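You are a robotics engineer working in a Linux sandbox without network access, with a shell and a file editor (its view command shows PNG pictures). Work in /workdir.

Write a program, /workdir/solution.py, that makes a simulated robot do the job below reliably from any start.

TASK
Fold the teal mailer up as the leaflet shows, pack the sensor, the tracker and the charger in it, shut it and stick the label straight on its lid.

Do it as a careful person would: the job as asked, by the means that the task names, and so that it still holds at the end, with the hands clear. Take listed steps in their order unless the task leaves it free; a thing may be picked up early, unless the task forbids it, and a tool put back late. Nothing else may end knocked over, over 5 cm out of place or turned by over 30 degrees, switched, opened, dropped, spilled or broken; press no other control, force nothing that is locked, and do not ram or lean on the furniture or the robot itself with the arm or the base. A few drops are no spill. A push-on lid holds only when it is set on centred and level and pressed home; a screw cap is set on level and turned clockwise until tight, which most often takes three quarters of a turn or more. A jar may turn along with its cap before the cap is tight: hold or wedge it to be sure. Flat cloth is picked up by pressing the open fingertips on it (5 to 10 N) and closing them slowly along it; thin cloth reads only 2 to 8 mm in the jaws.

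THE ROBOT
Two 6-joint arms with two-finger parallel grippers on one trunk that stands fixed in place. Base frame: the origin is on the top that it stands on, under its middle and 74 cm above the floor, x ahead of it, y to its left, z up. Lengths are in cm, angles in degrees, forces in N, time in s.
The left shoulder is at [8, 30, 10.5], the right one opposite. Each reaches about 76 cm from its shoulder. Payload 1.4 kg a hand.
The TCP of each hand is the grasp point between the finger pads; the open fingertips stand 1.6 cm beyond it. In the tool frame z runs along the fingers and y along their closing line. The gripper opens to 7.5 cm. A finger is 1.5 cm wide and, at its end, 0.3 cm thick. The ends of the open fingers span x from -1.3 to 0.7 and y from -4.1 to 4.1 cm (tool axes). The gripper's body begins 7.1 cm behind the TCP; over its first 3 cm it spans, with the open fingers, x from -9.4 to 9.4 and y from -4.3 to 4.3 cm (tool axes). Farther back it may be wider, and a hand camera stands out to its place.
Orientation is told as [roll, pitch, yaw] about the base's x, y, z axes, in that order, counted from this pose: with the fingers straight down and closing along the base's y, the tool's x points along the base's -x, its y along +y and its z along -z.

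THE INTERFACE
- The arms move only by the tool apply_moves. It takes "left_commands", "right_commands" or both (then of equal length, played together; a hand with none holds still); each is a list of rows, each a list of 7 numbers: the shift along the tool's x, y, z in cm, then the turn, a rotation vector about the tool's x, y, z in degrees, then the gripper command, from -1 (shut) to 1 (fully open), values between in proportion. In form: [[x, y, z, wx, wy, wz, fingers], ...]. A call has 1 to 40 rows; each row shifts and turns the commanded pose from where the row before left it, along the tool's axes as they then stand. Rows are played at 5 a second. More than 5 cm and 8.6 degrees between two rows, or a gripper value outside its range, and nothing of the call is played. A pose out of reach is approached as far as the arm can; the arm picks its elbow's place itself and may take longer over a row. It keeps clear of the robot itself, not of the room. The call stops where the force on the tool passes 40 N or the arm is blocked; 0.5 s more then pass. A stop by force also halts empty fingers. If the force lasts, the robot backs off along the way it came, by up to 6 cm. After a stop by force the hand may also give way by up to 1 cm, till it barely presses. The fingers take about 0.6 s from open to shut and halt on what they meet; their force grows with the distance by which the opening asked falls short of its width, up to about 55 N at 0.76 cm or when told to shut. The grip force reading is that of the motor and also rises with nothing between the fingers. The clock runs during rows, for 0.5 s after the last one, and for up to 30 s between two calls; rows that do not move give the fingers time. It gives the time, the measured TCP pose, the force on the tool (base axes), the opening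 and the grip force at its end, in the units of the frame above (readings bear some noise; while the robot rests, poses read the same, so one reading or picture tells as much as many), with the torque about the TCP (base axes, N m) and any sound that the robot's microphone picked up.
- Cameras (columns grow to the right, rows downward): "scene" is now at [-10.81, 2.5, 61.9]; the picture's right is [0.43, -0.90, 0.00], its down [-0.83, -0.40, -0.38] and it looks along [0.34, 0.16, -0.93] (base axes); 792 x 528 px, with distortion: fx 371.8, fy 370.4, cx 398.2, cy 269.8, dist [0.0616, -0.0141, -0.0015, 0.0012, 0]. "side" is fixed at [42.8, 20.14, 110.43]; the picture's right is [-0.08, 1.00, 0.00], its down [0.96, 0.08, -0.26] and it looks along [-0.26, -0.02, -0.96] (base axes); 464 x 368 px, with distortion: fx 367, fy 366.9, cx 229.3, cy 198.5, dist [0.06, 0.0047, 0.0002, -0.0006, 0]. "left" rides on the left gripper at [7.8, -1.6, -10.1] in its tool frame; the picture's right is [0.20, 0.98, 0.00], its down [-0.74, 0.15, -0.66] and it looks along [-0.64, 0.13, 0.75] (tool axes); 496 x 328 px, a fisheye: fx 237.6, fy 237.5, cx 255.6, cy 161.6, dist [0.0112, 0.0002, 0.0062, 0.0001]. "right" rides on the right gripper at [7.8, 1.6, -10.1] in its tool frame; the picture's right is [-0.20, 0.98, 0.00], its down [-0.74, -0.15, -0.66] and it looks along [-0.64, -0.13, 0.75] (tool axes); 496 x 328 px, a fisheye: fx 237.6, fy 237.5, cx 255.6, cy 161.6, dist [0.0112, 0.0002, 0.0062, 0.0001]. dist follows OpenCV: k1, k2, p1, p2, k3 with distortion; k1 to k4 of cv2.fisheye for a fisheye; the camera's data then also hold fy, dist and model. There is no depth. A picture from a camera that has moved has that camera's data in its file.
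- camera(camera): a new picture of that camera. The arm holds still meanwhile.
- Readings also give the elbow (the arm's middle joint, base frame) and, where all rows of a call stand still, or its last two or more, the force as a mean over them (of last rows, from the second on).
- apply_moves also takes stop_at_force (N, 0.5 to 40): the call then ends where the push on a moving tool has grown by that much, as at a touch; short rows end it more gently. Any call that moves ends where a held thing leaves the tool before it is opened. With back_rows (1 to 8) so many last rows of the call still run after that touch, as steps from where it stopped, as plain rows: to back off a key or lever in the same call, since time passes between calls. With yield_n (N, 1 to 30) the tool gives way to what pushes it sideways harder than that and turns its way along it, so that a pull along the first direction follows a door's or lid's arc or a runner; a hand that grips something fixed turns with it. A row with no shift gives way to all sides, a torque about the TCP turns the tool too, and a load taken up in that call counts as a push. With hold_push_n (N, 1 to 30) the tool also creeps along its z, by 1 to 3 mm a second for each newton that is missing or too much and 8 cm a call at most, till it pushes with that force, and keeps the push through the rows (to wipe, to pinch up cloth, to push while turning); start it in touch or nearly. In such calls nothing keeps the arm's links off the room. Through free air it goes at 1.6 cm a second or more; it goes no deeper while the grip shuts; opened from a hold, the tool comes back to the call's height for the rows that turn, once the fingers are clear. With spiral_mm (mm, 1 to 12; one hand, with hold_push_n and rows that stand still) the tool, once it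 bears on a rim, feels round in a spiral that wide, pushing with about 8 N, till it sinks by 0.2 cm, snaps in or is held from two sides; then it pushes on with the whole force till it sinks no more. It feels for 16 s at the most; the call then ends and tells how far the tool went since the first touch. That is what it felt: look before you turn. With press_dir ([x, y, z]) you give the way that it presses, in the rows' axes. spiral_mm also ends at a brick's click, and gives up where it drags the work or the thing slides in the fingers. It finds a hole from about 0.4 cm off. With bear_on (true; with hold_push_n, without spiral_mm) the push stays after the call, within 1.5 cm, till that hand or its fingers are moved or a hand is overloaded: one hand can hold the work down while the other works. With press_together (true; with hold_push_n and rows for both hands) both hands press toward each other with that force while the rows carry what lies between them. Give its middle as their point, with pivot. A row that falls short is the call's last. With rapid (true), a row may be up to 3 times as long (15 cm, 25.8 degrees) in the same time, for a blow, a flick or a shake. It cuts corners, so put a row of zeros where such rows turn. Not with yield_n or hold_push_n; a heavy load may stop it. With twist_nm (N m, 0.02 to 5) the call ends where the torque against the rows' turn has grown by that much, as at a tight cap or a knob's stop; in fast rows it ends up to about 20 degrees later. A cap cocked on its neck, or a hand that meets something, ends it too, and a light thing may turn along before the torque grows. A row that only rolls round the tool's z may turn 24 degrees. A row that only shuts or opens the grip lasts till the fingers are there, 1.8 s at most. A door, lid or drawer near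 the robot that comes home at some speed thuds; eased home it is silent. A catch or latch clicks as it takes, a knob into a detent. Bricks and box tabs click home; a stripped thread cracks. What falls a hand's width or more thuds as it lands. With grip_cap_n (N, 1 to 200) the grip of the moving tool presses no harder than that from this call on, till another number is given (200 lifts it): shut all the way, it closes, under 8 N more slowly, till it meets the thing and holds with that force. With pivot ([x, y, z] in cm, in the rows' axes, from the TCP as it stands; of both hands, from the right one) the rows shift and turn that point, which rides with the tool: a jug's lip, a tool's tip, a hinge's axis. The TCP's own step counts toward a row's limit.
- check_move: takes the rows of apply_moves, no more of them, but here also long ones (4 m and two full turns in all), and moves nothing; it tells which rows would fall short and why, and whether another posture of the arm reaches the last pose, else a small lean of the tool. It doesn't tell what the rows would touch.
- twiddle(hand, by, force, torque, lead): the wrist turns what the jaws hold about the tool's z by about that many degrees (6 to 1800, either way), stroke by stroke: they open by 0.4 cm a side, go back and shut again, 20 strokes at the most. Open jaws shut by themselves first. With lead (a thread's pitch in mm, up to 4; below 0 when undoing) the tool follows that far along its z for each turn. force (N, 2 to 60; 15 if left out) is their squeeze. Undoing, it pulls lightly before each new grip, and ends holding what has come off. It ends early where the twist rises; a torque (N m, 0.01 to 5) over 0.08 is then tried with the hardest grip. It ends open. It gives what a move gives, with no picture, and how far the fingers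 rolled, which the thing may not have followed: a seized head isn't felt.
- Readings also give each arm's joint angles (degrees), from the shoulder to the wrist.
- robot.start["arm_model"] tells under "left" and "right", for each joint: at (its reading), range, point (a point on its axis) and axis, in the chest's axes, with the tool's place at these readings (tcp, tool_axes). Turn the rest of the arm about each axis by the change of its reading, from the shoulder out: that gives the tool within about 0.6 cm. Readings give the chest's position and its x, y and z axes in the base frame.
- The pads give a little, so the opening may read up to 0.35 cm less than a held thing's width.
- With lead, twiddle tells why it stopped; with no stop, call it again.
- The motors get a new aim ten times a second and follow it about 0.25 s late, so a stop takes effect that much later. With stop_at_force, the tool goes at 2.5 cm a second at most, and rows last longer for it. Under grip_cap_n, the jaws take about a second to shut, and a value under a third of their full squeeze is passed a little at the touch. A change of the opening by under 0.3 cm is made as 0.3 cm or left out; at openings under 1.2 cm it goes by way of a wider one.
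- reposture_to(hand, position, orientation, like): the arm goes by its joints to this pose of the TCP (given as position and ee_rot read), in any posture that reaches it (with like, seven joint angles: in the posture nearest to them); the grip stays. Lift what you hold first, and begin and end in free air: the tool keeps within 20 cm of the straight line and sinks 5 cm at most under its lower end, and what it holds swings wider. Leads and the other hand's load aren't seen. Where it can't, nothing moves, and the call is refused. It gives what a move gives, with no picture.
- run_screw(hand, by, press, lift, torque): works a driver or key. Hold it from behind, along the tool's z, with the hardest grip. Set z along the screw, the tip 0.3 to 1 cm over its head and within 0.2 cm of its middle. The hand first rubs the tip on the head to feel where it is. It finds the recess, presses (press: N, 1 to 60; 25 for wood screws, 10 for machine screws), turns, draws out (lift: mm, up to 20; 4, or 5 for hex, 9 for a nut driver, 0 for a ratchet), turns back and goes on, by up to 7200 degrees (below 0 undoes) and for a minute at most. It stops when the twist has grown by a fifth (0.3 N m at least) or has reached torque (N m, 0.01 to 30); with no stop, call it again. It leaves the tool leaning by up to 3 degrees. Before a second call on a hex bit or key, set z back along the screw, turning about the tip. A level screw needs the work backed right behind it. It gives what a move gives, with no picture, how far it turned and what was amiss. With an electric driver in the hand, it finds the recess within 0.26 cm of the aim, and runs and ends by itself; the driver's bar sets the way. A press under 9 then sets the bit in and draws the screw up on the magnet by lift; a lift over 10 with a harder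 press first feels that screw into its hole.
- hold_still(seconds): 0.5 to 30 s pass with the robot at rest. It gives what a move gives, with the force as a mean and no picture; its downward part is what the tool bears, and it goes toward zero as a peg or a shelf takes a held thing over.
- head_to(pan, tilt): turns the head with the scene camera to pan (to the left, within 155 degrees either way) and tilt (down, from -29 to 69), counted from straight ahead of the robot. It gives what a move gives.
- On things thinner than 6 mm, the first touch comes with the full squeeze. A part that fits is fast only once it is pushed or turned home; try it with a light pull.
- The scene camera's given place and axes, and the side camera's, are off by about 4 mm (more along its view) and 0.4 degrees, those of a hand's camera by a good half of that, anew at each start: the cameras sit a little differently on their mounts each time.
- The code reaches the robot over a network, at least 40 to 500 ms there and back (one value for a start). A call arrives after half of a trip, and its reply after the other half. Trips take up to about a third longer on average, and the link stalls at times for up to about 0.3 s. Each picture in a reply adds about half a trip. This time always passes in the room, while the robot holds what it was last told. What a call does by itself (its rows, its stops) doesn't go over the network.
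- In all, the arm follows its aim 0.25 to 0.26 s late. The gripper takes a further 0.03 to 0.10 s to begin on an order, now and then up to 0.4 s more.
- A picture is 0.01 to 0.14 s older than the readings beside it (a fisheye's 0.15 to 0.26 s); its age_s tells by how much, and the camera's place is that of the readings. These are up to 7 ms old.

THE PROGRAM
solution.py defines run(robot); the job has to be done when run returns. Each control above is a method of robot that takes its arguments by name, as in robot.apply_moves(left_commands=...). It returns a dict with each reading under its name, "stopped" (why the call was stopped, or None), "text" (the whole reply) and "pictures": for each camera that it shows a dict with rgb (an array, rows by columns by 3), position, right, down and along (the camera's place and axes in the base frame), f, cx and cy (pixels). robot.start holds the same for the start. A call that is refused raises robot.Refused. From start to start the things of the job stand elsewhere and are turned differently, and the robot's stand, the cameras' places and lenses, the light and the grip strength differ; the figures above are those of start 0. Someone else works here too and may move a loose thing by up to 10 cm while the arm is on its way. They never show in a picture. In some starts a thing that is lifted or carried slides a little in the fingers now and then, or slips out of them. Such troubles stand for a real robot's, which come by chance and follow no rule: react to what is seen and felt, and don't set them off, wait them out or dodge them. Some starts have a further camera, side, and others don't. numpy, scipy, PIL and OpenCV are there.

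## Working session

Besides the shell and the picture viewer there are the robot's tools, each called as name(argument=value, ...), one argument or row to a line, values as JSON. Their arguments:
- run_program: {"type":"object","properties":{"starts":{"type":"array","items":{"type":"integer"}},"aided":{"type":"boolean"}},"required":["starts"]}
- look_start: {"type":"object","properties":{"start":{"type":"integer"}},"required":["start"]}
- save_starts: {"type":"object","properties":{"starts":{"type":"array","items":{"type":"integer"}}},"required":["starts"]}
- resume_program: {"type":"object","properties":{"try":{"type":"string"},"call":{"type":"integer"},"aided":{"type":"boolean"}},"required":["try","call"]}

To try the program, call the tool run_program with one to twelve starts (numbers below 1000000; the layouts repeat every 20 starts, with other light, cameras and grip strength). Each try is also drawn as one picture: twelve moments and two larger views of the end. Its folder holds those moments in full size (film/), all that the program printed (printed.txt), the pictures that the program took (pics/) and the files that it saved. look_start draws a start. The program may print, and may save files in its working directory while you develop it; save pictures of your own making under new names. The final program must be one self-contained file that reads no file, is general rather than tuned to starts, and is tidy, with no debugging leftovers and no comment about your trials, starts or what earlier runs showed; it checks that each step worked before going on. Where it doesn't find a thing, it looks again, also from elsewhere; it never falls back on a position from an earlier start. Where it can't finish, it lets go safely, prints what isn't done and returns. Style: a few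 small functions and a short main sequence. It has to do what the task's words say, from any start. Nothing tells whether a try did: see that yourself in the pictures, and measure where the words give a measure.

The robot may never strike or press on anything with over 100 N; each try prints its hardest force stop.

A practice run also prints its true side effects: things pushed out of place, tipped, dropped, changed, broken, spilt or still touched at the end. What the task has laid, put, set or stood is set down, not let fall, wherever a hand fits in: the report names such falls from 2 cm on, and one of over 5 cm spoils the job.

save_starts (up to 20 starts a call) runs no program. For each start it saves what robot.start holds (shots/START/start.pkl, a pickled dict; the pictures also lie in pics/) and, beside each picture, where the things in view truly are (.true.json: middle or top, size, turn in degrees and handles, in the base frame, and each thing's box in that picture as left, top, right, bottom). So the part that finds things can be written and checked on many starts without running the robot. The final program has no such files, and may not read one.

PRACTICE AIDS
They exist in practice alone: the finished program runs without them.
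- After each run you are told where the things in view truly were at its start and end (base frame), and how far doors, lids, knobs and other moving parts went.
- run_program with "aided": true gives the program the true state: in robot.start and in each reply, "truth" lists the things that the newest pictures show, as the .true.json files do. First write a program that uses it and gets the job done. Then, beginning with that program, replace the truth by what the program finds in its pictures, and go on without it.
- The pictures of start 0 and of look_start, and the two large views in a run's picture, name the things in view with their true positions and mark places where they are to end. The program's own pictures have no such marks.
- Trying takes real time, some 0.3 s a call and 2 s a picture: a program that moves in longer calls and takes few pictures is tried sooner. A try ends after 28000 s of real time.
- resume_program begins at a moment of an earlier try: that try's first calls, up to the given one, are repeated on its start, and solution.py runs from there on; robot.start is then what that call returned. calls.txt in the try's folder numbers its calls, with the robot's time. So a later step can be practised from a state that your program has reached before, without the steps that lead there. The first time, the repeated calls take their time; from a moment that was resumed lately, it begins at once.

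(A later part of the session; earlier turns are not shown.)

run_program(
  starts=[5,14,11,1,7],
  aided=true,
)

```text
start 5: the program ran to its end; ended at 393 s after 168 calls; force stops 0; side effects: none; picture: runs/042_start5/film.png
truly, at the start (base frame, cm): teal mailer middle [20.9, 21.1, 0.2], turned 89.0 degrees; sensor middle [22.9, -8.3, 0.9], turned 99.0 degrees; teal mailer inside top [20.5, 21.1, 0.3], turned 89.0 degrees; tracker middle [13.7, -9.1, 0.9], turned 117.0 degrees; charger middle [3.3, -13.0, 0.9], turned 123.0 degrees; label middle [5.5, 50.1, 7.5], turned 108.0 degrees; teal mailer right front ear middle [29.7, 33.0, 0.2], turned to -0.0 degrees (shut 90.0, open 0.0); teal mailer front wall middle [29.6, 21.0, 0.2], turned to 0.0 degrees (shut 90.0, open 0.0); teal mailer right outer wall middle [21.0, 34.1, 0.2], turned to -0.0 degrees (shut 90.0, open 0.0); teal mailer right wall top middle [21.1, 37.6, 0.2], turned to 0.0 degrees (shut 90.0, open 0.0); teal mailer right inner wall middle [21.1, 41.1, 0.2], turned to 0.0 degrees (shut 90.0, open 0.0); teal mailer left front ear middle [29.4, 9.1, 0.2], turned to -0.0 degrees (shut 90.0, open 0.0); teal mailer right back ear middle [12.3, 33.2, 0.2], turned to 0.0 degrees (shut 90.0, open 0.0); teal mailer left outer wall middle [20.7, 8.1, 0.2], turned to -0.0 degrees (shut 90.0, open 0.0); teal mailer back wall middle [12.1, 21.2, 0.2], turned to -0.0 degrees (shut 90.0, open 0.0); teal mailer left wall top middle [20.7, 4.7, 0.2], turned to 0.0 degrees (shut 90.0, open 0.0)
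truly, at the end (base frame, cm): teal mailer middle [23.8, 17.8, 0.2], turned 87.0 degrees; sensor middle [21.1, -32.5, 0.9], turned -81.0 degrees; teal mailer inside top [23.4, 17.8, 0.3], turned 87.0 degrees; tracker middle [29.6, -34.9, 0.9], turned -1.0 degrees; charger middle [30.1, -29.4, 0.9], turned 3.0 degrees; label middle [5.5, 50.1, 7.5], turned 108.0 degrees; teal mailer right front ear middle [33.1, 29.2, 0.2], turned to 0.0 degrees (shut 90.0, open 0.0); teal mailer right wall top middle [24.7, 34.2, 0.2], turned to 0.0 degrees (shut 90.0, open 0.0); teal mailer right inner wall middle [24.9, 37.7, 0.2], turned to -0.0 degrees (shut 90.0, open 0.0); teal mailer right outer wall middle [24.5, 30.8, 0.2], turned to 0.0 degrees (shut 90.0, open 0.0); teal mailer front wall middle [32.5, 17.3, 0.2], turned to 0.1 degrees (shut 90.0, open 0.0); teal mailer right back ear middle [15.8, 30.3, 0.2], turned to 0.0 degrees (shut 90.0, open 0.0); teal mailer back wall middle [15.0, 18.3, 0.2], turned to -0.0 degrees (shut 90.0, open 0.0); teal mailer right lid wing middle [7.0, 29.8, 0.2], turned to 0.0 degrees (shut 90.0, open 0.0); teal mailer left front ear middle [31.7, 5.3, 0.2], turned to 0.0 degrees (shut 90.0, open 0.0); teal mailer lid middle [6.3, 18.8, 0.2], turned to 0.0 degrees (shut 90.0, open 0.0)
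truly, parts that move: teal mailer right front ear turns from 90 (shut) to 0 (open) degrees: -0 at the start, -0 to -0 on the way, 0 at the end; teal mailer front wall turns from 90 (shut) to 0 (open) degrees: 0 at the start, 0 to 0.1 on the way, 0.1 at the end; teal mailer right outer wall turns from 90 (shut) to 0 (open) degrees: -0 at the start, -0 to -0 on the way, 0 at the end; teal mailer right wall top turns from 90 (shut) to 0 (open) degrees: 0 at the start, 0 to 0 on the way, 0 at the end; teal mailer right inner wall turns from 90 (shut) to 0 (open) degrees: 0 at the start, 0 to 0 on the way, -0 at the end; teal mailer left front ear turns from 90 (shut) to 0 (open) degrees: -0 at the start, -0 to -0 on the way, 0 at the end; teal mailer right back ear turns from 90 (shut) to 0 (open) degrees: 0 at the start, 0 to 0 on the way, 0 at the end; teal mailer left outer wall turns from 90 (shut) to 0 (open) degrees: -0 at the start, -0 to 0.1 on the way, 0 at the end

start 14: the program ran to its end; ended at 350 s after 167 calls; force stops 0; side effects: none; picture: runs/042_start14/film.png
truly, at the start (base frame, cm): teal mailer middle [23.5, 13.0, 0.2], turned 101.0 degrees; sensor middle [26.9, -18.1, 0.9], turned 127.0 degrees; teal mailer inside top [23.1, 12.9, 0.3], turned 101.0 degrees; tracker middle [17.2, -13.2, 0.9], turned 103.0 degrees; charger middle [7.6, -14.6, 0.9], turned 119.0 degrees; label middle [3.7, 45.2, 7.5], turned 58.0 degrees; teal mailer right front ear middle [29.7, 26.4, 0.2], turned to -0.0 degrees (shut 90.0, open 0.0); teal mailer front wall middle [32.1, 14.7, 0.2], turned to 0.0 degrees (shut 90.0, open 0.0); teal mailer right outer wall middle [21.0, 25.8, 0.2], turned to -0.0 degrees (shut 90.0, open 0.0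); teal mailer right wall top middle [20.3, 29.2, 0.2], turned to 0.0 degrees (shut 90.0, open 0.0); teal mailer right inner wall middle [19.7, 32.6, 0.2], turned to 0.0 degrees (shut 90.0, open 0.0); teal mailer left inner wall middle [27.2, -6.5, 0.2], turned to 0.0 degrees (shut 90.0, open 0.0); teal mailer left front ear middle [34.2, 2.9, 0.2], turned to -0.0 degrees (shut 90.0, open 0.0); teal mailer right back ear middle [12.7, 23.1, 0.2], turned to 0.0 degrees (shut 90.0, open 0.0); teal mailer left wall top middle [26.6, -3.2, 0.2], turned to 0.0 degrees (shut 90.0, open 0.0); teal mailer back wall middle [14.8, 11.3, 0.2], turned to -0.0 degrees (shut 90.0, open 0.0)
truly, at the end (base frame, cm): teal mailer middle [27.7, 16.5, 0.2], turned 100.0 degrees; sensor middle [20.5, -31.3, 0.9], turned -83.0 degrees; teal mailer inside top [27.3, 16.4, 0.3], turned 100.0 degrees; tracker middle [28.7, -34.6, 0.9], turned -1.0 degrees; charger middle [29.5, -27.9, 0.9], turned -2.0 degrees; label middle [3.7, 45.2, 7.5], turned 58.0 degrees; teal mailer right front ear middle [32.8, 29.5, 2.8], turned to -15.3 degrees (shut 90.0, open 0.0); teal mailer right wall top middle [24.8, 32.7, 0.2], turned to 0.0 degrees (shut 90.0, open 0.0); teal mailer right outer wall middle [25.4, 29.2, 0.2], turned to 0.0 degrees (shut 90.0, open 0.0); teal mailer right inner wall middle [24.2, 36.0, 0.2], turned to 0.0 degrees (shut 90.0, open 0.0); teal mailer front wall middle [34.4, 17.7, 3.1], turned to 68.8 degrees (shut 90.0, open 0.0); teal mailer right back ear middle [17.1, 26.7, 0.2], turned to 0.1 degrees (shut 90.0, open 0.0); teal mailer back wall middle [19.1, 14.9, 0.2], turned to 0.2 degrees (shut 90.0, open 0.0); teal mailer right lid wing middle [8.6, 24.2, 0.2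], turned to 0.1 degrees (shut 90.0, open 0.0); teal mailer left front ear middle [37.3, 6.2, 2.7], turned to -20.7 degrees (shut 90.0, open 0.0); teal mailer lid middle [10.6, 13.3, 0.2], turned to 0.0 degrees (shut 90.0, open 0.0)
truly, parts that move: teal mailer right front ear turns from 90 (shut) to 0 (open) degrees: -0 at the start, -22.1 to -0 on the way, -15.3 at the end; teal mailer front wall turns from 90 (shut) to 0 (open) degrees: 0 at the start, 0 to 145.7 on the way, 68.8 at the end; teal mailer right outer wall turns from 90 (shut) to 0 (open) degrees: -0 at the start, -0 to 0.1 on the way, 0 at the end; teal mailer right wall top turns from 90 (shut) to 0 (open) degrees: 0 at the start, 0 to 0 on the way, 0 at the end; teal mailer right inner wall turns from 90 (shut) to 0 (open) degrees: 0 at the start, 0 to 0 on the way, 0 at the end; teal mailer left inner wall turns from 90 (shut) to 0 (open) degrees: 0 at the start, 0 to 0 on the way, 0 at the end; teal mailer left front ear turns from 90 (shut) to 0 (open) degrees: -0 at the start, -22.1 to -0 on the way, -20.7 at the end; teal mailer right back ear turns from 90 (shut) to 0 (open) degrees: 0 at the start, 0 to 0.1 on the way, 0.1 at the end

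start 11: the program ran to its end; ended at 208 s after 119 calls; force stops 0; side effects: none; picture: runs/042_start11/film.png
truly, at the start (base frame, cm): teal mailer middle [25.8, 9.1, 0.2], turned 92.0 degrees; sensor middle [24.7, -21.1, 0.9], turned 88.0 degrees; teal mailer inside top [25.4, 9.1, 0.3], turned 92.0 degrees; tracker middle [13.4, -19.8, 0.9], turned 118.0 degrees; charger middle [1.3, -14.4, 0.9], turned 87.0 degrees; label middle [13.2, 53.2, 7.5], turned 119.0 degrees; teal mailer right front ear middle [34.1, 21.3, 0.2], turned to -0.0 degrees (shut 90.0, open 0.0); teal mailer right inner wall middle [25.3, 29.0, 0.2], turned to 0.0 degrees (shut 90.0, open 0.0); teal mailer right wall top middle [25.4, 25.6, 0.2], turned to 0.0 degrees (shut 90.0, open 0.0); teal mailer right outer wall middle [25.5, 22.1, 0.2], turned to -0.0 degrees (shut 90.0, open 0.0); teal mailer front wall middle [34.6, 9.3, 0.2], turned to -0.0 degrees (shut 90.0, open 0.0); teal mailer left inner wall middle [26.4, -10.8, 0.2], turned to 0.0 degrees (shut 90.0, open 0.0); teal mailer right back ear middle [16.8, 20.8, 0.2], turned to 0.0 degrees (shut 90.0, open 0.0); teal mailer left wall top middle [26.3, -7.4, 0.2], turned to 0.0 degrees (shut 90.0, open 0.0); teal mailer left front ear middle [34.8, -2.6, 0.2], turned to -0.0 degrees (shut 90.0, open 0.0); teal mailer left outer wall middle [26.2, -3.9, 0.2], turned to -0.0 degrees (shut 90.0, open 0.0)
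truly, at the end (base frame, cm): teal mailer middle [25.8, 9.1, 0.2], turned 92.0 degrees; sensor middle [21.2, -32.1, 0.9], turned -84.0 degrees; teal mailer inside top [25.4, 9.1, 0.3], turned 92.0 degrees; tracker middle [14.9, -23.9, 0.9], turned 120.0 degrees; charger middle [1.3, -14.4, 0.9], turned 87.0 degrees; label middle [13.2, 53.2, 7.5], turned 119.0 degrees; teal mailer right inner wall middle [25.3, 29.0, 0.2], turned to 0.0 degrees (shut 90.0, open 0.0); teal mailer right wall top middle [25.4, 25.6, 0.2], turned to 0.0 degrees (shut 90.0, open 0.0); teal mailer right front ear middle [34.1, 21.3, 0.2], turned to -0.0 degrees (shut 90.0, open 0.0); teal mailer right outer wall middle [25.5, 22.1, 0.2], turned to -0.0 degrees (shut 90.0, open 0.0); teal mailer right back ear middle [16.8, 20.8, 0.2], turned to 0.0 degrees (shut 90.0, open 0.0); teal mailer left inner wall middle [26.4, -10.8, 0.2], turned to 0.0 degrees (shut 90.0, open 0.0); teal mailer front wall middle [34.6, 9.3, 0.2], turned to -0.0 degrees (shut 90.0, open 0.0); teal mailer left wall top middle [26.3, -7.4, 0.2], turned to 0.0 degrees (shut 90.0, open 0.0); label feeder middle [9.7, 51.2, 3.8], turned 119.0 degrees; teal mailer right lid wing middle [8.0, 19.6, 0.2], turned to 0.0 degrees (shut 90.0, open 0.0)
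truly, parts that move: teal mailer right front ear turns from 90 (shut) to 0 (open) degrees: -0 at the start, -0 to -0 on the way, -0 at the end; teal mailer right inner wall turns from 90 (shut) to 0 (open) degrees: 0 at the start, 0 to 0 on the way, 0 at the end; teal mailer right wall top turns from 90 (shut) to 0 (open) degrees: 0 at the start, 0 to 0 on the way, 0 at the end; teal mailer right outer wall turns from 90 (shut) to 0 (open) degrees: -0 at the start, -0 to -0 on the way, -0 at the end; teal mailer front wall turns from 90 (shut) to 0 (open) degrees: -0 at the start, -0 to -0 on the way, -0 at the end; teal mailer left inner wall turns from 90 (shut) to 0 (open) degrees: 0 at the start, 0 to 0 on the way, 0 at the end; teal mailer right back ear turns from 90 (shut) to 0 (open) degrees: 0 at the start, 0 to 0 on the way, 0 at the end; teal mailer left wall top turns from 90 (shut) to 0 (open) degrees: 0 at the start, 0 to 0 on the way, 0 at the end

start 1: the program ran to its end; ended at 463 s after 211 calls; force stops 0; side effects: none; picture: runs/042_start1/film.png
truly, at the start (base frame, cm): teal mailer middle [21.6, 13.9, 0.2], turned 114.0 degrees; sensor middle [26.7, -15.4, 0.9], turned 102.0 degrees; teal mailer inside top [21.2, 13.8, 0.3], turned 114.0 degrees; tracker middle [13.2, -17.1, 0.9], turned 92.0 degrees; charger middle [6.2, -15.3, 0.9], turned 102.0 degrees; label middle [9.0, 60.7, 7.5], turned 99.0 degrees; teal mailer right front ear middle [24.6, 28.4, 0.2], turned to -0.0 degrees (shut 90.0, open 0.0); teal mailer front wall middle [29.6, 17.5, 0.2], turned to 0.0 degrees (shut 90.0, open 0.0); teal mailer left front ear middle [34.4, 6.5, 0.2], turned to -0.0 degrees (shut 90.0, open 0.0); teal mailer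 right outer wall middle [16.3, 25.8, 0.2], turned to -0.0 degrees (shut 90.0, open 0.0); teal mailer right wall top middle [14.9, 29.0, 0.2], turned to 0.0 degrees (shut 90.0, open 0.0); teal mailer right inner wall middle [13.5, 32.1, 0.2], turned to 0.0 degrees (shut 90.0, open 0.0); teal mailer left inner wall middle [29.6, -4.3, 0.2], turned to 0.0 degrees (shut 90.0, open 0.0); teal mailer left outer wall middle [26.8, 2.0, 0.2], turned to -0.0 degrees (shut 90.0, open 0.0); teal mailer left wall top middle [28.3, -1.1, 0.2], turned to 0.0 degrees (shut 90.0, open 0.0); teal mailer right back ear middle [8.8, 21.4, 0.2], turned to 0.0 degrees (shut 90.0, open 0.0)
truly, at the end (base frame, cm): teal mailer middle [23.5, 19.7, 0.2], turned 114.0 degrees; sensor middle [21.3, -32.5, 0.9], turned -83.0 degrees; teal mailer inside top [23.2, 19.6, 0.3], turned 114.0 degrees; tracker middle [30.0, -35.0, 0.9], turned -1.0 degrees; charger middle [31.0, -27.9, 0.9], turned -1.0 degrees; label middle [9.0, 60.7, 7.5], turned 99.0 degrees; teal mailer right front ear middle [26.6, 34.2, 0.2], turned to 0.0 degrees (shut 90.0, open 0.0); teal mailer front wall middle [31.5, 23.3, 0.2], turned to 0.0 degrees (shut 90.0, open 0.0); teal mailer right outer wall middle [18.3, 31.6, 0.2], turned to 0.0 degrees (shut 90.0, open 0.0); teal mailer right wall top middle [16.9, 34.8, 0.2], turned to -0.0 degrees (shut 90.0, open 0.0); teal mailer right inner wall middle [15.5, 37.9, 0.2], turned to -0.0 degrees (shut 90.0, open 0.0); teal mailer left front ear middle [36.3, 12.3, 0.2], turned to 0.0 degrees (shut 90.0, open 0.0); teal mailer right back ear middle [10.7, 27.2, 0.2], turned to 0.0 degrees (shut 90.0, open 0.0); teal mailer back wall middle [15.5, 16.2, 0.2], turned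 to -0.0 degrees (shut 90.0, open 0.0); teal mailer left outer wall middle [28.8, 7.8, 0.2], turned to 0.0 degrees (shut 90.0, open 0.0); teal mailer left wall top middle [30.2, 4.7, 0.2], turned to -0.0 degrees (shut 90.0, open 0.0)
truly, parts that move: teal mailer right front ear turns from 90 (shut) to 0 (open) degrees: -0 at the start, -0 to -0 on the way, 0 at the end; teal mailer front wall turns from 90 (shut) to 0 (open) degrees: 0 at the start, 0 to 0 on the way, 0 at the end; teal mailer left front ear turns from 90 (shut) to 0 (open) degrees: -0 at the start, -0 to -0 on the way, 0 at the end; teal mailer right outer wall turns from 90 (shut) to 0 (open) degrees: -0 at the start, -0 to -0 on the way, 0 at the end; teal mailer right wall top turns from 90 (shut) to 0 (open) degrees: 0 at the start, 0 to 0 on the way, -0 at the end; teal mailer right inner wall turns from 90 (shut) to 0 (open) degrees: 0 at the start, 0 to 0 on the way, -0 at the end; teal mailer left inner wall turns from 90 (shut) to 0 (open) degrees: 0 at the start, 0 to 0 on the way, -0 at the end; teal mailer left outer wall turns from 90 (shut) to 0 (open) degrees: -0 at the start, -0 to -0 on the way, 0 at the end

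start 7: the program ran to its end; ended at 891 s after 361 calls; force stops 0; side effects: kit mailer on the floor; picture: runs/042_start7/film.png
truly, at the start (base frame, cm): teal mailer middle [17.1, 16.6, 0.2], turned 87.0 degrees; sensor middle [26.5, -7.6, 0.9], turned 92.0 degrees; teal mailer inside top [16.7, 16.6, 0.3], turned 87.0 degrees; tracker middle [15.0, -15.1, 0.9], turned 79.0 degrees; charger middle [0.7, -12.3, 0.9], turned 131.0 degrees; label middle [10.2, 59.8, 7.5], turned 126.0 degrees; teal mailer right front ear middle [26.5, 28.0, 0.2], turned to -0.0 degrees (shut 90.0, open 0.0); teal mailer front wall middle [25.9, 16.0, 0.2], turned to 0.0 degrees (shut 90.0, open 0.0); teal mailer right outer wall middle [17.9, 29.5, 0.2], turned to -0.0 degrees (shut 90.0, open 0.0); teal mailer right wall top middle [18.1, 33.0, 0.2], turned to 0.0 degrees (shut 90.0, open 0.0); teal mailer right inner wall middle [18.3, 36.4, 0.2], turned to 0.0 degrees (shut 90.0, open 0.0); teal mailer left front ear middle [25.1, 4.1, 0.2], turned to -0.0 degrees (shut 90.0, open 0.0); teal mailer right back ear middle [9.2, 29.0, 0.2], turned to 0.0 degrees (shut 90.0, open 0.0); teal mailer back wall middle [8.3, 17.1, 0.2], turned to -0.0 degrees (shut 90.0, open 0.0); teal mailer left outer wall middle [16.4, 3.6, 0.2], turned to -0.0 degrees (shut 90.0, open 0.0); teal mailer left inner wall middle [16.0, -3.3, 0.2], turned to 0.0 degrees (shut 90.0, open 0.0)
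truly, at the end (base frame, cm): teal mailer middle [98.7, -1.4, -73.8], turned 26.0 degrees; sensor middle [20.1, -32.1, 0.9], turned -82.0 degrees; teal mailer inside top [98.5, -1.0, -73.7], turned 26.0 degrees; tracker middle [29.3, -35.0, 0.9], turned 0.0 degrees; charger middle [29.1, -28.1, 0.9], turned 12.0 degrees; label middle [10.2, 59.8, 7.5], turned 126.0 degrees; label feeder middle [6.9, 57.5, 3.8], turned 126.0 degrees
truly, parts that move: teal mailer right front ear turns from 90 (shut) to 0 (open) degrees: -0 at the start, -30.1 to 161 on the way, 89.5 at the end; teal mailer front wall turns from 90 (shut) to 0 (open) degrees: 0 at the start, -2.1 to 145.4 on the way, 91 at the end; teal mailer right outer wall turns from 90 (shut) to 0 (open) degrees: -0 at the start, -1 to 90.1 on the way, 89.5 at the end; teal mailer right wall top turns from 90 (shut) to 0 (open) degrees: 0 at the start, -1 to 89.5 on the way, 86.7 at the end; teal mailer right inner wall turns from 90 (shut) to 0 (open) degrees: 0 at the start, 0 to 97 on the way, 92.6 at the end; teal mailer left front ear turns from 90 (shut) to 0 (open) degrees: -0 at the start, -29.6 to 156.3 on the way, 89.5 at the end; teal mailer right back ear turns from 90 (shut) to 0 (open) degrees: 0 at the start, -71.5 to 0.2 on the way, -56.7 at the end; teal mailer back wall turns from 90 (shut) to 0 (open) degrees: -0 at the start, -0.1 to 159 on the way, 82.1 at the end
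```

```bash
cd /workdir; cut -c1-200 runs/042_start5/log.txt; echo; cut -c1-200 runs/042_start11/log.txt | tail -32
```

```text
  l 16 19.1 [0.9] [20.9 20.8 -0.5] err [ 0.  -0.3  0.5]
[21.03 20.8  -0.48  0.28 -0.19  0.13  0.05  0.3  -0.05] [ 0.14 -0.06 -0.05 -1.04  3.47  1.67] [-0.04 -0.39  0.05  1.13 -0.17 -4.1 ] 0.9072368421052631
== 1.0 survey call 18 t 24.1 cpu 5
  F 19 sensor scene [23.  -8.7 99.6] err [ 0.1 -0.4  0.6] z 0.9 tilt 0 
  F 21 sensor right [ 22.9  -8.7 100. ] err [ 0.  -0.4  1. ] z 0.9 tilt 0 
    25 39.0 sensor r aim [22.9 -8.7  0.5] err [-0.1  0.2  0.1] [ 0.  0. -0.] F [ 0. -0.  5.] w 4.39
    31 54.3 down r aim [ 21.5 -32.    0.5] err [-0.7 -0.1  0.1] [ 0.  1. -1.] F [-1.  2.  7.] w 4.39
  l 34 60.6 [0.9] [20.9 20.8 -0.4] err [ 0.  -0.3  0.6]
  F 35 sensor scene [ 21.3 -33.   99.5] err [ 0.2 -0.5  0.5] z 0.9 tilt 0 
== 1.1 the sensor lies in the way call 36 t 64.1 cpu 10
  F 37 tracker scene [ 13.9  -9.6 118.1] err [ 0.2 -0.5  1.1] z 0.9 tilt 0 
  F 39 tracker right [ 13.9  -9.4 117.8] err [ 0.2 -0.3  0.8] z 0.9 tilt 0 
    44 80.6 tracker r aim [13.9 -9.4  0.5] err [-0.   0.3  0.2] [ 1. -0.  1.] F [-0. -0.  3.] w 3.88
    50 93.5 down r aim [ 30.  -35.    0.5] err [-0.6  0.1 -0.1] [-0.  1.  0.] F [-1.  1.  7.] w 3.88
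  l 53 97.5 [0.9] [20.9 20.8 -0.4] err [ 0.  -0.3  0.6]
  F 54 tracker scene [ 30.2 -35.7  -1.9] err [ 0.6 -0.8 -0.9] z 0.9 tilt 0 
== 1.2 the tracker lies in the way call 55 t 100.8 cpu 15
  F 56 charger scene [  3.3 -13.5 123.2] err [ 0.  -0.5  0.2] z 0.9 tilt 0 
  F 58 charger right [  3.3 -13.4 123.3] err [ 0.  -0.4  0.3] z 0.9 tilt 0 
    63 115.5 charger r aim [  3.3 -13.4   0.5] err [-0.2  0.1  0.1] [-0.  0.  0.] F [-0. -0.  7.] w 6.63
    70 127.3 down r aim [ 30.  -28.    0.5] err [-0.4  0.1 -0. ] [ 0.  1. -1.] F [-0.  1.  4.] w 6.22
  l 73 134.0 [0.9] [20.9 20.8 -0.5] err [ 0.  -0.3  0.5]
  F 74 charger scene [ 30.4 -30.1   5.4] err [ 0.3 -0.7  2.4] z 0.9 tilt 0 
== 1.3 the charger lies in the way call 75 t 137.4 cpu 20
  l 77 143.3 [0.4] [21.  20.8 -0.4] err [ 0.1 -0.3  0.6]
    78 148.7  r aim [29.2 11.8  0.3] err [ 1.8 -0.6  0.3] [-1. -3. -3.] F [2. 6. 4.] w 3.03
  l 81 154.6 [0.9] [21.  20.7 -0.6] err [ 0.1 -0.4  0.4]
  AGAIN 2 the blank would not slide to the table's edge
  l 83 161.0 [0.4] [21.  20.8 -0.5] err [ 0.1 -0.3  0.5]
    84 166.4  r aim [29.2 11.9  0.3] err [ 1.8 -0.6  0.2] [-1. -3. -3.] F [2. 5. 5.] w 3.03
  l 87 172.2 [1.0] [21.  20.8 -0.4] err [ 0.1 -0.4 -0.4]
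  AGAIN 3 the blank would not slide to the table's edge
  l 89 178.5 [0.4] [21.  20.9 -0.2] err [ 0.1 -0.3 -0.2]
    90 183.9  r aim [29.2 11.8  0.3] err [ 1.6 -0.5  0.3] [-1. -2. -3.] F [2. 7. 5.] w 3.03
  l 93 189.8 [1.0] [21.  20.7 -0.4] err [ 0.1 -0.4  0.6]
  AGAIN 4 the blank would not slide to the table's edge
  l 95 196.2 [0.5] [21.1 20.8 -0.4] err [ 0.2 -0.3  0.6]
    96 201.6  r aim [29.2 11.8  0.3] err [ 1.7 -0.5  0.3] [-1. -2. -2.] F [3. 7. 4.] w 3.03
  l 99 207.4 [1.0] [21.3 20.4 -0.7] err [ 0.1 -0.4  0.3]
  AGAIN 5 the blank would not slide to the table's edge
  l 101 213.7 [0.4] [21.3 20.4 -0.7] err [ 0.1 -0.4  0.3]
    102 219.1  r aim [29.1 11.9  0.3] err [ 1.6 -0.5  0.4] [-1. -3. -3.] F [2. 5. 4.] w 3.03
  l 105 224.9 [1.1] [21.5 20.1 -1.2] err [ 0.  -0.4 -0.2]
Starting this step again: the blank would not slide to the table's edge.
  l 106 224.9 [1.1] [21.5 20.1 -1. ] err [ 0.  -0.4 -0. ]
  AGAIN 2 the front wall does not stand
  l 108 231.4 [0.5] [21.6 20.1 -1.1] err [ 0.1 -0.4 -0.1]
    109 236.6  r aim [29.1 12.   0.3] err [ 1.8 -0.6  0.3] [-1. -3. -3.] F [2. 5. 5.] w 3.03
  l 112 242.4 [1.1] [21.6 20.  -1.2] err [ 0.1 -0.4 -0.2]
  AGAIN 2 the blank would not slide to the table's edge
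  l 114 248.8 [0.5] [21.6 20.1 -1.1] err [ 0.1 -0.3 -0.1]
    115 254.0  r aim [29.1 12.1  0.3] err [ 1.4 -0.4  0.3] [-1. -2. -2.] F [2. 6. 3.] w 3.03
  l 118 259.9 [1.2] [22.  19.5 -1.6] err [ 0.  -0.4  0.4]
  AGAIN 3 the blank would not slide to the table's edge
  l 120 265.8 [0.5] [22.1 19.5 -1.7] err [ 0.1 -0.4  0.3]
    121 270.8  r aim [29.  12.2  0.3] err [ 1.8 -0.8  0.3] [-1. -3. -3.] F [1. 4. 5.] w 3.03
  l 124 276.8 [1.3] [22.3 19.3 -1.8] err [ 0.1 -0.3  0.2]
  AGAIN 4 the blank would not slide to the table's edge
  l 126 282.8 [0.5] [22.3 19.3 -2. ] err [ 0.1 -0.3  0. ]
    127 287.8  r aim [28.9 12.3  0.3] err [ 1.6 -0.6  0.3] [-1. -2. -2.] F [2. 6. 5.] w 3.03
  l 130 294.0 [1.3] [22.6 18.8 -2.2] err [ 0.  -0.3 -0.2]
  AGAIN 5 the blank would not slide to the table's edge
  l 132 299.9 [0.6] [22.7 18.8 -2.2] err [ 0.1 -0.3 -0.2]
    133 304.8  r aim [28.8 12.5  0.3] err [ 1.7 -0.6  0.3] [-1. -3. -3.] F [2. 5. 5.] w 3.03
  l 136 310.8 [1.3] [23.  18.4 -2.6] err [ 0.1 -0.4  0.4]
Starting this step again: the blank would not slide to the table's edge.
  l 137 310.8 [1.3] [23.  18.4 -2.5] err [ 0.1 -0.4  0.5]
  AGAIN 3 the front wall does not stand
  l 139 317.1 [0.7] [23.  18.4 -2.6] err [ 0.1 -0.4  0.4]
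    140 321.8  r aim [28.8 12.6  0.3] err [ 1.5 -0.6  0.3] [-1. -2. -3.] F [2. 5. 4.] w 3.03
  l 143 327.8 [1.4] [23.3 18.  -2.8] err [ 0.  -0.3  0.2]
  AGAIN 2 the blank would not slide to the table's edge
  l 145 333.5 [0.8] [23.4 17.9 -2.9] err [ 0.1 -0.4  0.1]
    146 337.9  r aim [28.7 12.7  0.3] err [ 1.7 -0.7  0.4] [-1. -3. -3.] F [1. 6. 3.] w 3.03
  l 149 343.9 [1.2] [23.4 17.9 -3. ] err [ 0.1 -0.4  0. ]
  AGAIN 3 the blank would not slide to the table's edge
  l 151 349.6 [0.9] [23.4 17.9 -3. ] err [ 0.1 -0.4  0. ]
    152 354.0  r aim [28.7 12.8  0.3] err [ 1.5 -0.7  0.4] [-1. -3. -3.] F [1. 4. 5.] w 3.03
  l 155 360.1 [1.2] [23.5 17.7 -3. ] err [ 0.1 -0.4  0. ]
  AGAIN 4 the blank would not slide to the table's edge
  l 157 365.8 [0.8] [23.5 17.7 -3. ] err [ 0.1 -0.4 -0. ]
    158 370.2  r aim [28.6 12.8  0.3] err [ 1.7 -0.8  0.4] [-1. -3. -3.] F [1. 3. 4.] w 3.03
  l 161 376.2 [1.3] [23.5 17.7 -3. ] err [ 0.1 -0.4 -0. ]
  AGAIN 5 the blank would not slide to the table's edge
  l 163 381.9 [0.8] [23.5 17.7 -3.1] err [ 0.1 -0.4 -0.1]
    164 386.3  r aim [28.6 12.8  0.3] err [ 1.4 -0.5  0.4] [-1. -2. -2.] F [1. 6. 3.] w 3.03
  l 167 392.5 [1.4] [23.8 17.4 -3.3] err [ 0.  -0.4 -0.3]
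Starting this step again: the blank would not slide to the table's edge.
  l 168 392.5 [1.3] [23.8 17.4 -3.2] err [ 0.  -0.4 -0.2]
STUCK Stuck('the front wall does not stand') 168

    83 137.2 tracker r aim [ 14.  -21.1   0.5] err [-0.2 -2.1  1.2] [-5.  0.  2.] F [-4.  4. 16.] w 0.0
Starting this step again: the tracker is not in the fingers.
  l 87 148.6 [1.2] [26.   8.9  1.6] err [ 0.2 -0.2 -0.4]
  AGAIN 4 the tracker lies in the way
  F 88 tracker scene [ 14.4 -22.2 119.8] err [ 0.1 -0.3  0.8] z 0.9 tilt 0 
  F 90 tracker right [ 14.4 -21.9 119.9] err [0.1 0.  0.9] z 0.9 tilt 0 
     ! 91 159.9 right hand out of reach, a: row 2 (row 2: the arm would meet the robot's body; short by 1.5 cm and 0.0 degrees)
     ! 92 160.8 right hand out of reach, a: row 1 (row 1: the arm would meet the robot's body; short by 3.4 cm and 1.0 degrees)
     ! 93 161.6 right hand out of reach, a: row 1 (row 1: the arm would meet the robot's body; short by 3.2 cm and 2.0 degrees)
     ! 94 162.4 right hand out of reach, a: row 1 (row 1: the arm would meet the robot's body; short by 2.1 cm and 0.0 degrees)
     ! 95 163.2 right hand out of reach, a: row 1 (row 1: the arm would meet the robot's body; short by 3.3 cm and 1.0 degrees)
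     ! 96 164.0 right hand out of reach, a: row 1 (row 1: the arm would meet the robot's body; short by 4.5 cm and 1.0 degrees)
     ! 97 164.8 right hand out of reach, a: row 1 (row 1: the arm would meet the robot's body; short by 2.8 cm and 1.0 degrees)
     ! 98 165.7 right hand out of reach, a: row 1 (row 1: the arm would meet the robot's body; short by 2.8 cm and 1.0 degrees)
    99 167.1 tracker r aim [ 14.4 -21.9   0.5] err [-0.5 -2.2  1.2] [-5.  1.  2.] F [-0.  4. 14.] w 0.0
Starting this step again: the tracker is not in the fingers.
  l 103 178.0 [1.2] [26.   8.9  1.6] err [ 0.2 -0.2 -0.4]
  AGAIN 5 the tracker lies in the way
  F 104 tracker scene [ 14.7 -23.  119.3] err [ 0.1 -0.2  0.3] z 0.9 tilt 0 
  F 106 tracker right [ 14.8 -22.8 120.2] err [0.2 0.  1.2] z 0.9 tilt 0 
     ! 107 189.8 right hand out of reach, a: row 2 (row 2: the arm would meet the robot's body; short by 0.9 cm and 0.0 degrees)
     ! 108 190.6 right hand out of reach, a: row 1 (row 1: the arm would meet the robot's body; short by 2.4 cm and 1.0 degrees)
     ! 109 191.4 right hand out of reach, a: row 1 (row 1: the arm would meet the robot's body; short by 2.3 cm and 1.0 degrees)
     ! 110 192.2 right hand out of reach, a: row 1 (row 1: the arm would meet the robot's body; short by 2.2 cm and 0.0 degrees)
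     ! 111 193.1 right hand out of reach, a: row 1 (row 1: the arm would meet the robot's body; short by 3.5 cm and 1.0 degrees)
     ! 112 193.9 right hand out of reach, a: row 1 (row 1: the arm would meet the robot's body; short by 2.4 cm and 1.0 degrees)
     ! 113 194.7 right hand out of reach, a: row 1 (row 1: the arm would meet the robot's body; short by 2.4 cm and 1.0 degrees)
     ! 114 196.0 right hand out of reach, a: row 1 (row 1: the arm would meet the robot's body; short by 2.4 cm and 1.0 degrees)
    115 197.2 tracker r aim [ 14.8 -22.8   0.5] err [-0.3 -2.1  1.2] [-5.  1.  2.] F [ 0.  3. 15.] w 0.0
Starting this step again: the tracker is not in the fingers.
  l 119 207.8 [1.3] [26.   8.9  1.6] err [ 0.2 -0.2 -0.4]
STUCK Stuck('the tracker lies in the way') 119
```

```bash
cd /workdir; cat > dev/pr.sh <<'EOF'
#!/bin/bash
# pr.sh run [start] [from-regex] : compact log
for f in /workdir/runs/$1_start${2:-*}/log.txt; do echo "## $f"; sed -n "/${3:-.}/,\$p" $f | grep -v '^  l .*err \[.\{0,1\}0\.[0-4]* .\{0,1\}0\.[0-6]* ' | sed 's/  */ /g; s/\[ /[/g; s/ \]/]/g; s/z 0.9 tilt 0//; s/hand out of reach, a: row [0-9]* //; s/the arm would meet/meet/' | awk '{k=($1=="!")?$4" "$5" "$8:""; if(k!=""&&k==p){c++;next} if(c)print "   (+"c" more)"; c=0; p=k; print}' | cut -c1-${W:-230}; done
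EOF
dev/pr.sh 042 7 '== 1.3'
```

```text
## /workdir/runs/042_start7/log.txt
== 1.3 the charger lies in the way call 75 t 160.3 cpu 23
 78 173.0 r aim [29.4 13.3 0.3] err [0.5 -0.3 0.5] [-1. -0. -1.] F [-6. -5. 4.] w 3.01
 l 81 179.4 [1.2] [25.2 15.5 -2.7] err [-0. 0.2 -0.7]
 AGAIN 2 the blank would not slide to the table's edge
 l 83 185.0 [0.8] [25.2 15.5 -2.7] err [0. 0.2 -0.7]
 84 189.1 r aim [27.3 13.5 0.3] err [0.5 0.3 0.5] [0. -0. -1.] F [-0. 6. 4.] w 3.01
 l 87 195.9 [1.1] [27.3 14.4 -3.1] err [0. 0.3 -0.1]
 l 89 203.2 [0.8] [27.3 14.3 -3.2] err [0. 0.2 -0.2]
 93 212.5 r aim [1.5 3. 3.6] is [0.7 2.5 3.9] rot 2 F [14. -5. 11.] w 0.0
 ? IK right 0.6 [40. 65. 26. 83. 46. -34.]
 ? IK right 1.9 [40. 57. 27. 83. 46. -30.]
 ? IK right 0.9 [-9. 3. 96. 71. 88. -9.]
 L 98 229.9 [0.9] [27.3 14.3 -3.2] err [0. 0.3 -0.2] front 89/88 fe+ -29/-26 fe- -26/-26?
== 2.1 the front wall does not stand call 99 t 232.1 cpu 27
grip right 0 [0. 0.34 -0.94] 6 6
 ! 100 237.0 right (row 18: joint 4 at its end (1 is at the shoulder); short by 1.0 cm and 2.0 degrees
 l 101 237.0 [1.0] [27.3 14.3 -3.2] err [0. 0.3 -0.2]
 L 106 251.9 [1.7] [30. -2.6 -98.7] err [-0.2 0.2 -0.7] front 89/88 fe+ -22/-26 fe- -25/-26
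 119 277.6 l aim [0.9 -0.3 4.6] is [-2.1 0.7 2.5] rot 7 F [-17. -7. 18.] w 0.0
angle 152.0
 120 278.7 l aim [1.3 -0.1 4.7] is [-1.9 0.7 2.2] rot 8 F [-18. -5. 18.] w 0.0
angle 156.0
 121 279.7 l aim [1.2 0. 4.9] is [-1.8 0.7 2.1] rot 8 F [-16. -5. 17.] w 0.0
angle 159.0
 122 280.7 l aim [1.2 0.2 5.] is [-1.7 0.8 1.8] rot 8 F [-10. -4. 16.] w 0.0
angle 162.0
 L 127 298.0 [1.9] [29.9 -2.8 -98.9] err [-0.3 0.2 0.1] front 82/81 fe+ -21/-26 fe- -25/-26 back 88/88 lid -42/-43 be+ -35/-39? be- -40/-39
== 2.2 the back wall does not stand call 128 t 300.4 cpu 30
grip right 0 [0. 0.17 -0.98] 6 6
 L 135 321.8 [1.3] [31.9 -0.4 1.] err [-0.1 0.2 -1.] front 89/88? fe+ -28/-26 fe- -28/-26 back 81/83? lid -40/-43? be+ -34/-31? be- -38/-35
 142 344.6 l aim [27.5 5.9 4.2] err [1.7 0.4 -0.2] [0. -1. 3.] F [4. -3. 1.] w 0.0
 T 143 box [32.1 -0.3 2.] z 0.2 tilt 0 back 82 fe+ -26 be+ -31 fe- -26 be- -35
 150 379.4 l aim [36.1 6.1 4.2] err [1.1 -0.8 0.5] [-3. 0. -1.] F [-8. 2. -0.] w 0.17
 T 151 box [33.2 -0.2 -1.] z 0.2 tilt 0 front 92 back 82 fe+ 160 be+ -31 fe- -26 be- -35
 L 157 403.3 [2.1] [33.1 0. -2.1] err [-0.1 0.2 -1.1] front 89/88? fe+ 99/96? fe- -29/-26 back 88/82? lid -50/-43? be+ 91/-31 be- -34/-35?
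== 3.1 an ear does not stay in call 158 t 405.6 cpu 33
grip right 0 [0. 0.17 -0.98] 1 1
 L 165 424.8 [1.8] [31.6 -0. 1.] err [-0.2 0.2 -1.] front 89/89? fe+ 98/96? fe- -29/-26 back 89/81? lid -54/-43? be+ 92/-31? be- -33/-34
 172 449.8 r aim [27.4 -6.4 4.2] err [0.5 -0.3 -1.4] [-1. 1. 0.] F [5. 4. 0.] w 0.0
 T 173 box [31.8 -0.2 2.] z 0.2 tilt 0 back 80 lid -43 fe+ 96 be+ -31 be- -34
 180 484.3 r aim [36.1 -6.3 4.2] err [0.1 0.2 -1.1] [1. 3. 3.] F [-6. -5. -0.] w 0.21
 T 181 box [31.9 -0.2 2.] z 0.2 tilt 0 front 89 back 80 fe+ 96 be+ -31 fe- 156
 L 187 510.8 [2.2] [31.7 -0.1 1.3] err [-0.2 0.1 -0.7] front 89/89? fe+ 98/96? fe- 98/94 back 88/80? lid -54/-43? be+ 90/-31? be- 89/-34
== 3.2 an ear does not stay in call 188 t 513.2 cpu 37
 ! 209 548.5 stopped: stopped in row 5 (left hand): the held thing left the tool; the commanded pose is now the 
 ! 211 552.2 heard: click, click
 211 552.2 l aim [-2.3 9.5 2.1] is [-2.2 9.9 0.7] rot 2 F [2. 0. 14.] w 0.94
 T 212 box [31.9 0. 2.] z 0.2 tilt 0 front 89 back 83 outer+ 90 top+ 85 inner+ 96 fe+ 90 be+ -57 fe- 93 be- -33
 ! 213 553.9 stopped: stopped in row 1 (left hand): the held thing left the tool; the commanded pose is now the 
 217 561.0 l aim [-2.3 9.5 2.1] is [-3.4 10. 2.8] rot 2 F [3. -0. 30.] w 0.91
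 T 218 box [32. 0.1 2.] z 0.2 tilt 0 front 89 back 83 outer+ 90 top+ 84 inner+ 97 fe+ 90 be+ -59 fe- 93 be- -33
 L 224 573.5 [3.9, 3.9, 3.3, 3.3] [31.9 0.4 1.3] err [-0.1 0.3 -0.7] front 90/89? fe+ 98/90 fe- 95/93? back 82/83? lid -42/-43? be+ 89/-60 be- 88/-33? outer+ 91/90 top+ 88/83 inner+ 91/96
== 4.1 a side wall has not locked call 225 t 579.8 cpu 42
 l 227 585.1 [52.7, 52.7, 51.6, 52.1] NOT FOUND [32. 0.1 2.]
 ! 246 615.8 stopped: stopped in row 5 (right hand): the held thing left the tool; the commanded pose is now the
 248 619.3 r aim [-1.2 9.5 2.5] is [-1.4 9.7 3.4] rot 1 F [1. 0. 28.] w 1.12
 T 249 box [32. 0.1 2.] z 0.2 tilt 0 back 83 top+ 83 inner+ 96 outer- 90 top- 70 inner- 104 fe- 90 be- -63
 253 626.4 r aim [-1.2 9.5 2.5] is [-1.4 9.7 3.7] rot 1 F [4. -0. 31.] w 1.08
 T 254 box [32.1 0.1 2.] z 0.2 tilt 0 back 83 top+ 83 inner+ 96 outer- 90 top- 70 inner- 103 fe- 90 be- -63
 258 633.4 r aim [-1.2 9.5 2.5] is [-1.5 9.7 3.4] rot 1 F [2. 1. 29.] w 1.19
 T 259 box [32.1 0.1 1.] z 0.2 tilt 0 back 83 top+ 83 inner+ 96 outer- 90 top- 72 inner- 101 fe- 90 be- -62
 263 641.1 r aim [-1.2 9.5 2.5] is [-1.5 9.8 3.6] rot 1 F [3. 2. 30.] w 0.94
 T 264 box [32.1 0. 1.] z 0.2 tilt 0 back 83 top+ 83 inner+ 96 outer- 90 top- 69 inner- 109 fe- 90 be- -63
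 ! 268 648.8 heard: click, click
 268 648.8 r aim [-1.2 9.5 2.5] is [-1.3 9.9 3.9] rot 0 F [3. -1. 31.] w 0.91
 T 269 box [32.1 0. 1.] z 0.2 tilt 0 back 83 top+ 83 inner+ 96 outer- 90 top- 81 inner- 99 fe- 90 be- -63
 273 655.6 r aim [-1.2 9.5 2.5] is [-1.6 9.8 3.8] rot 0 F [2. -0. 33.] w 0.91
 T 274 box [32.1 0. 1.] z 0.2 tilt 0 back 83 top+ 83 inner+ 96 outer- 90 top- 82 inner- 99 fe- 90 be- -63
 L 280 668.0 [7.7, 7.9, 7.6, 7.6] [31.8 0.1 -0.] err [-0.3 0.1 -1.] fe- 96/90 lid -52/-43? be- 88/-63? outer- 91/90 top- 86/82 inner- 92/97? (top+ 90/83) (inner+ 90/96) (be+ 90/-60)
== 4.2 a side wall has not locked call 281 t 672.8 cpu 48
grip left 0 [0. -0.17 -0.98] 3 3
 L 288 691.9 [3.2, 3.2, 3.4, 3.2] [26.3 0.3 42.5] err [-0.3 -0. -0.5] lid -52/-43 (top+ 90/83) (top- 90/82) (inner- 90/97) (be- 90/-60)
 AGAIN 2 the mailer could not be put in place
grip left 0 [0. -0.17 -0.98] 1 1
 L 295 709.2 [3.4, 3.4, 3.4, 3.4] [27. -0.3 42.6] err [-0.3 -0.1 -0.4] lid -52/-43 (top+ 90/83) (top- 90/82) (inner- 90/97) (be- 90/-60)
 306 736.8 r aim [23.9 -10.9 11.4] err [-0.3 -0.3 -0.1] [1. 1. -0.] F [1. -0. 1.] w 0.21
 T 307 box [27. -0.2 43.] z 0.3 tilt 1 back 82 lid -45 be- -58 wing- 152
 L 313 759.9 [2.6, 2.6, 2.6, 2.6] [27.2 -0.1 43.2] err [-0.2 -0.1 0.2] lid -54/-43 wing- 92/91 (top- 90/82) (inner- 90/97) (be- 90/-58)
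== 5.1 a wing of the lid does not sta call 314 t 763.5 cpu 58
grip right 0 [0. 0.17 -0.98] 5 5
 L 321 785.2 [3.3, 3.2, 3.2, 3.2] [27. -0.1 -44.4] err [-0.2 0.5 0.6] lid -53/-43 (be+ 90/-57) (top- 90/82)
 332 812.9 l aim [24.2 10.6 11.3] err [-0.2 -0.3 -0.] [-2. 1. 1.] F [1. 0. 3.] w 0.21
 T 333 box [27.3 -0.6 -44.] z 0.2 tilt 0 back 82 lid -44 be+ -57 wing+ 151 top- 84
 L 339 836.2 [2.0] [27.1 -0.2 -44.5] err [-0.2 0.4 -0.5] lid -54/-44 wing+ 91/90 (be+ 90/-57) (top- 90/84)
== 5.2 a wing of the lid does not sta call 340 t 838.4 cpu 65
Starting this step again: the mailer has been moved.
 L 344 850.6 [2.0] [25.9 2.7 -37.8] err [-0.3 0.4 -0.8] lid -57/-46 (back 90/82) (be+ 90/-57)
 AGAIN 2 the tuck flap does not stay bent
grip right 0 [0. 0.17 -0.98] 1 1
 L 351 866.1 [2.3] [27.9 0.4 -45.] err [-0.2 0.4 0.] lid -56/-46 (be+ 90/-57) (top- 90/84)
 l 353 872.1 [11.3, 11.3, 11.9, 11.6] [28. 2.8 -35.] err [0.3 0.8 3.] tilt 6
Starting this step again: the mailer has been moved.
 ! 354 879.0 heard: thud
 L 355 879.0 [105.4, 54.1, 40.9, 57.5] NOT FOUND [98.7 -1.4 -64.]
 L 357 882.4 [101.2, 51.1, 46.7, 53.7] NOT FOUND [98.7 -1.4 -64.]
 L 360 887.4 [112.9, 52.2, 43.1, 57.2] NOT FOUND [98.7 -1.4 -64.]
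STUCK Stuck('the mailer is not to be seen') 361
```

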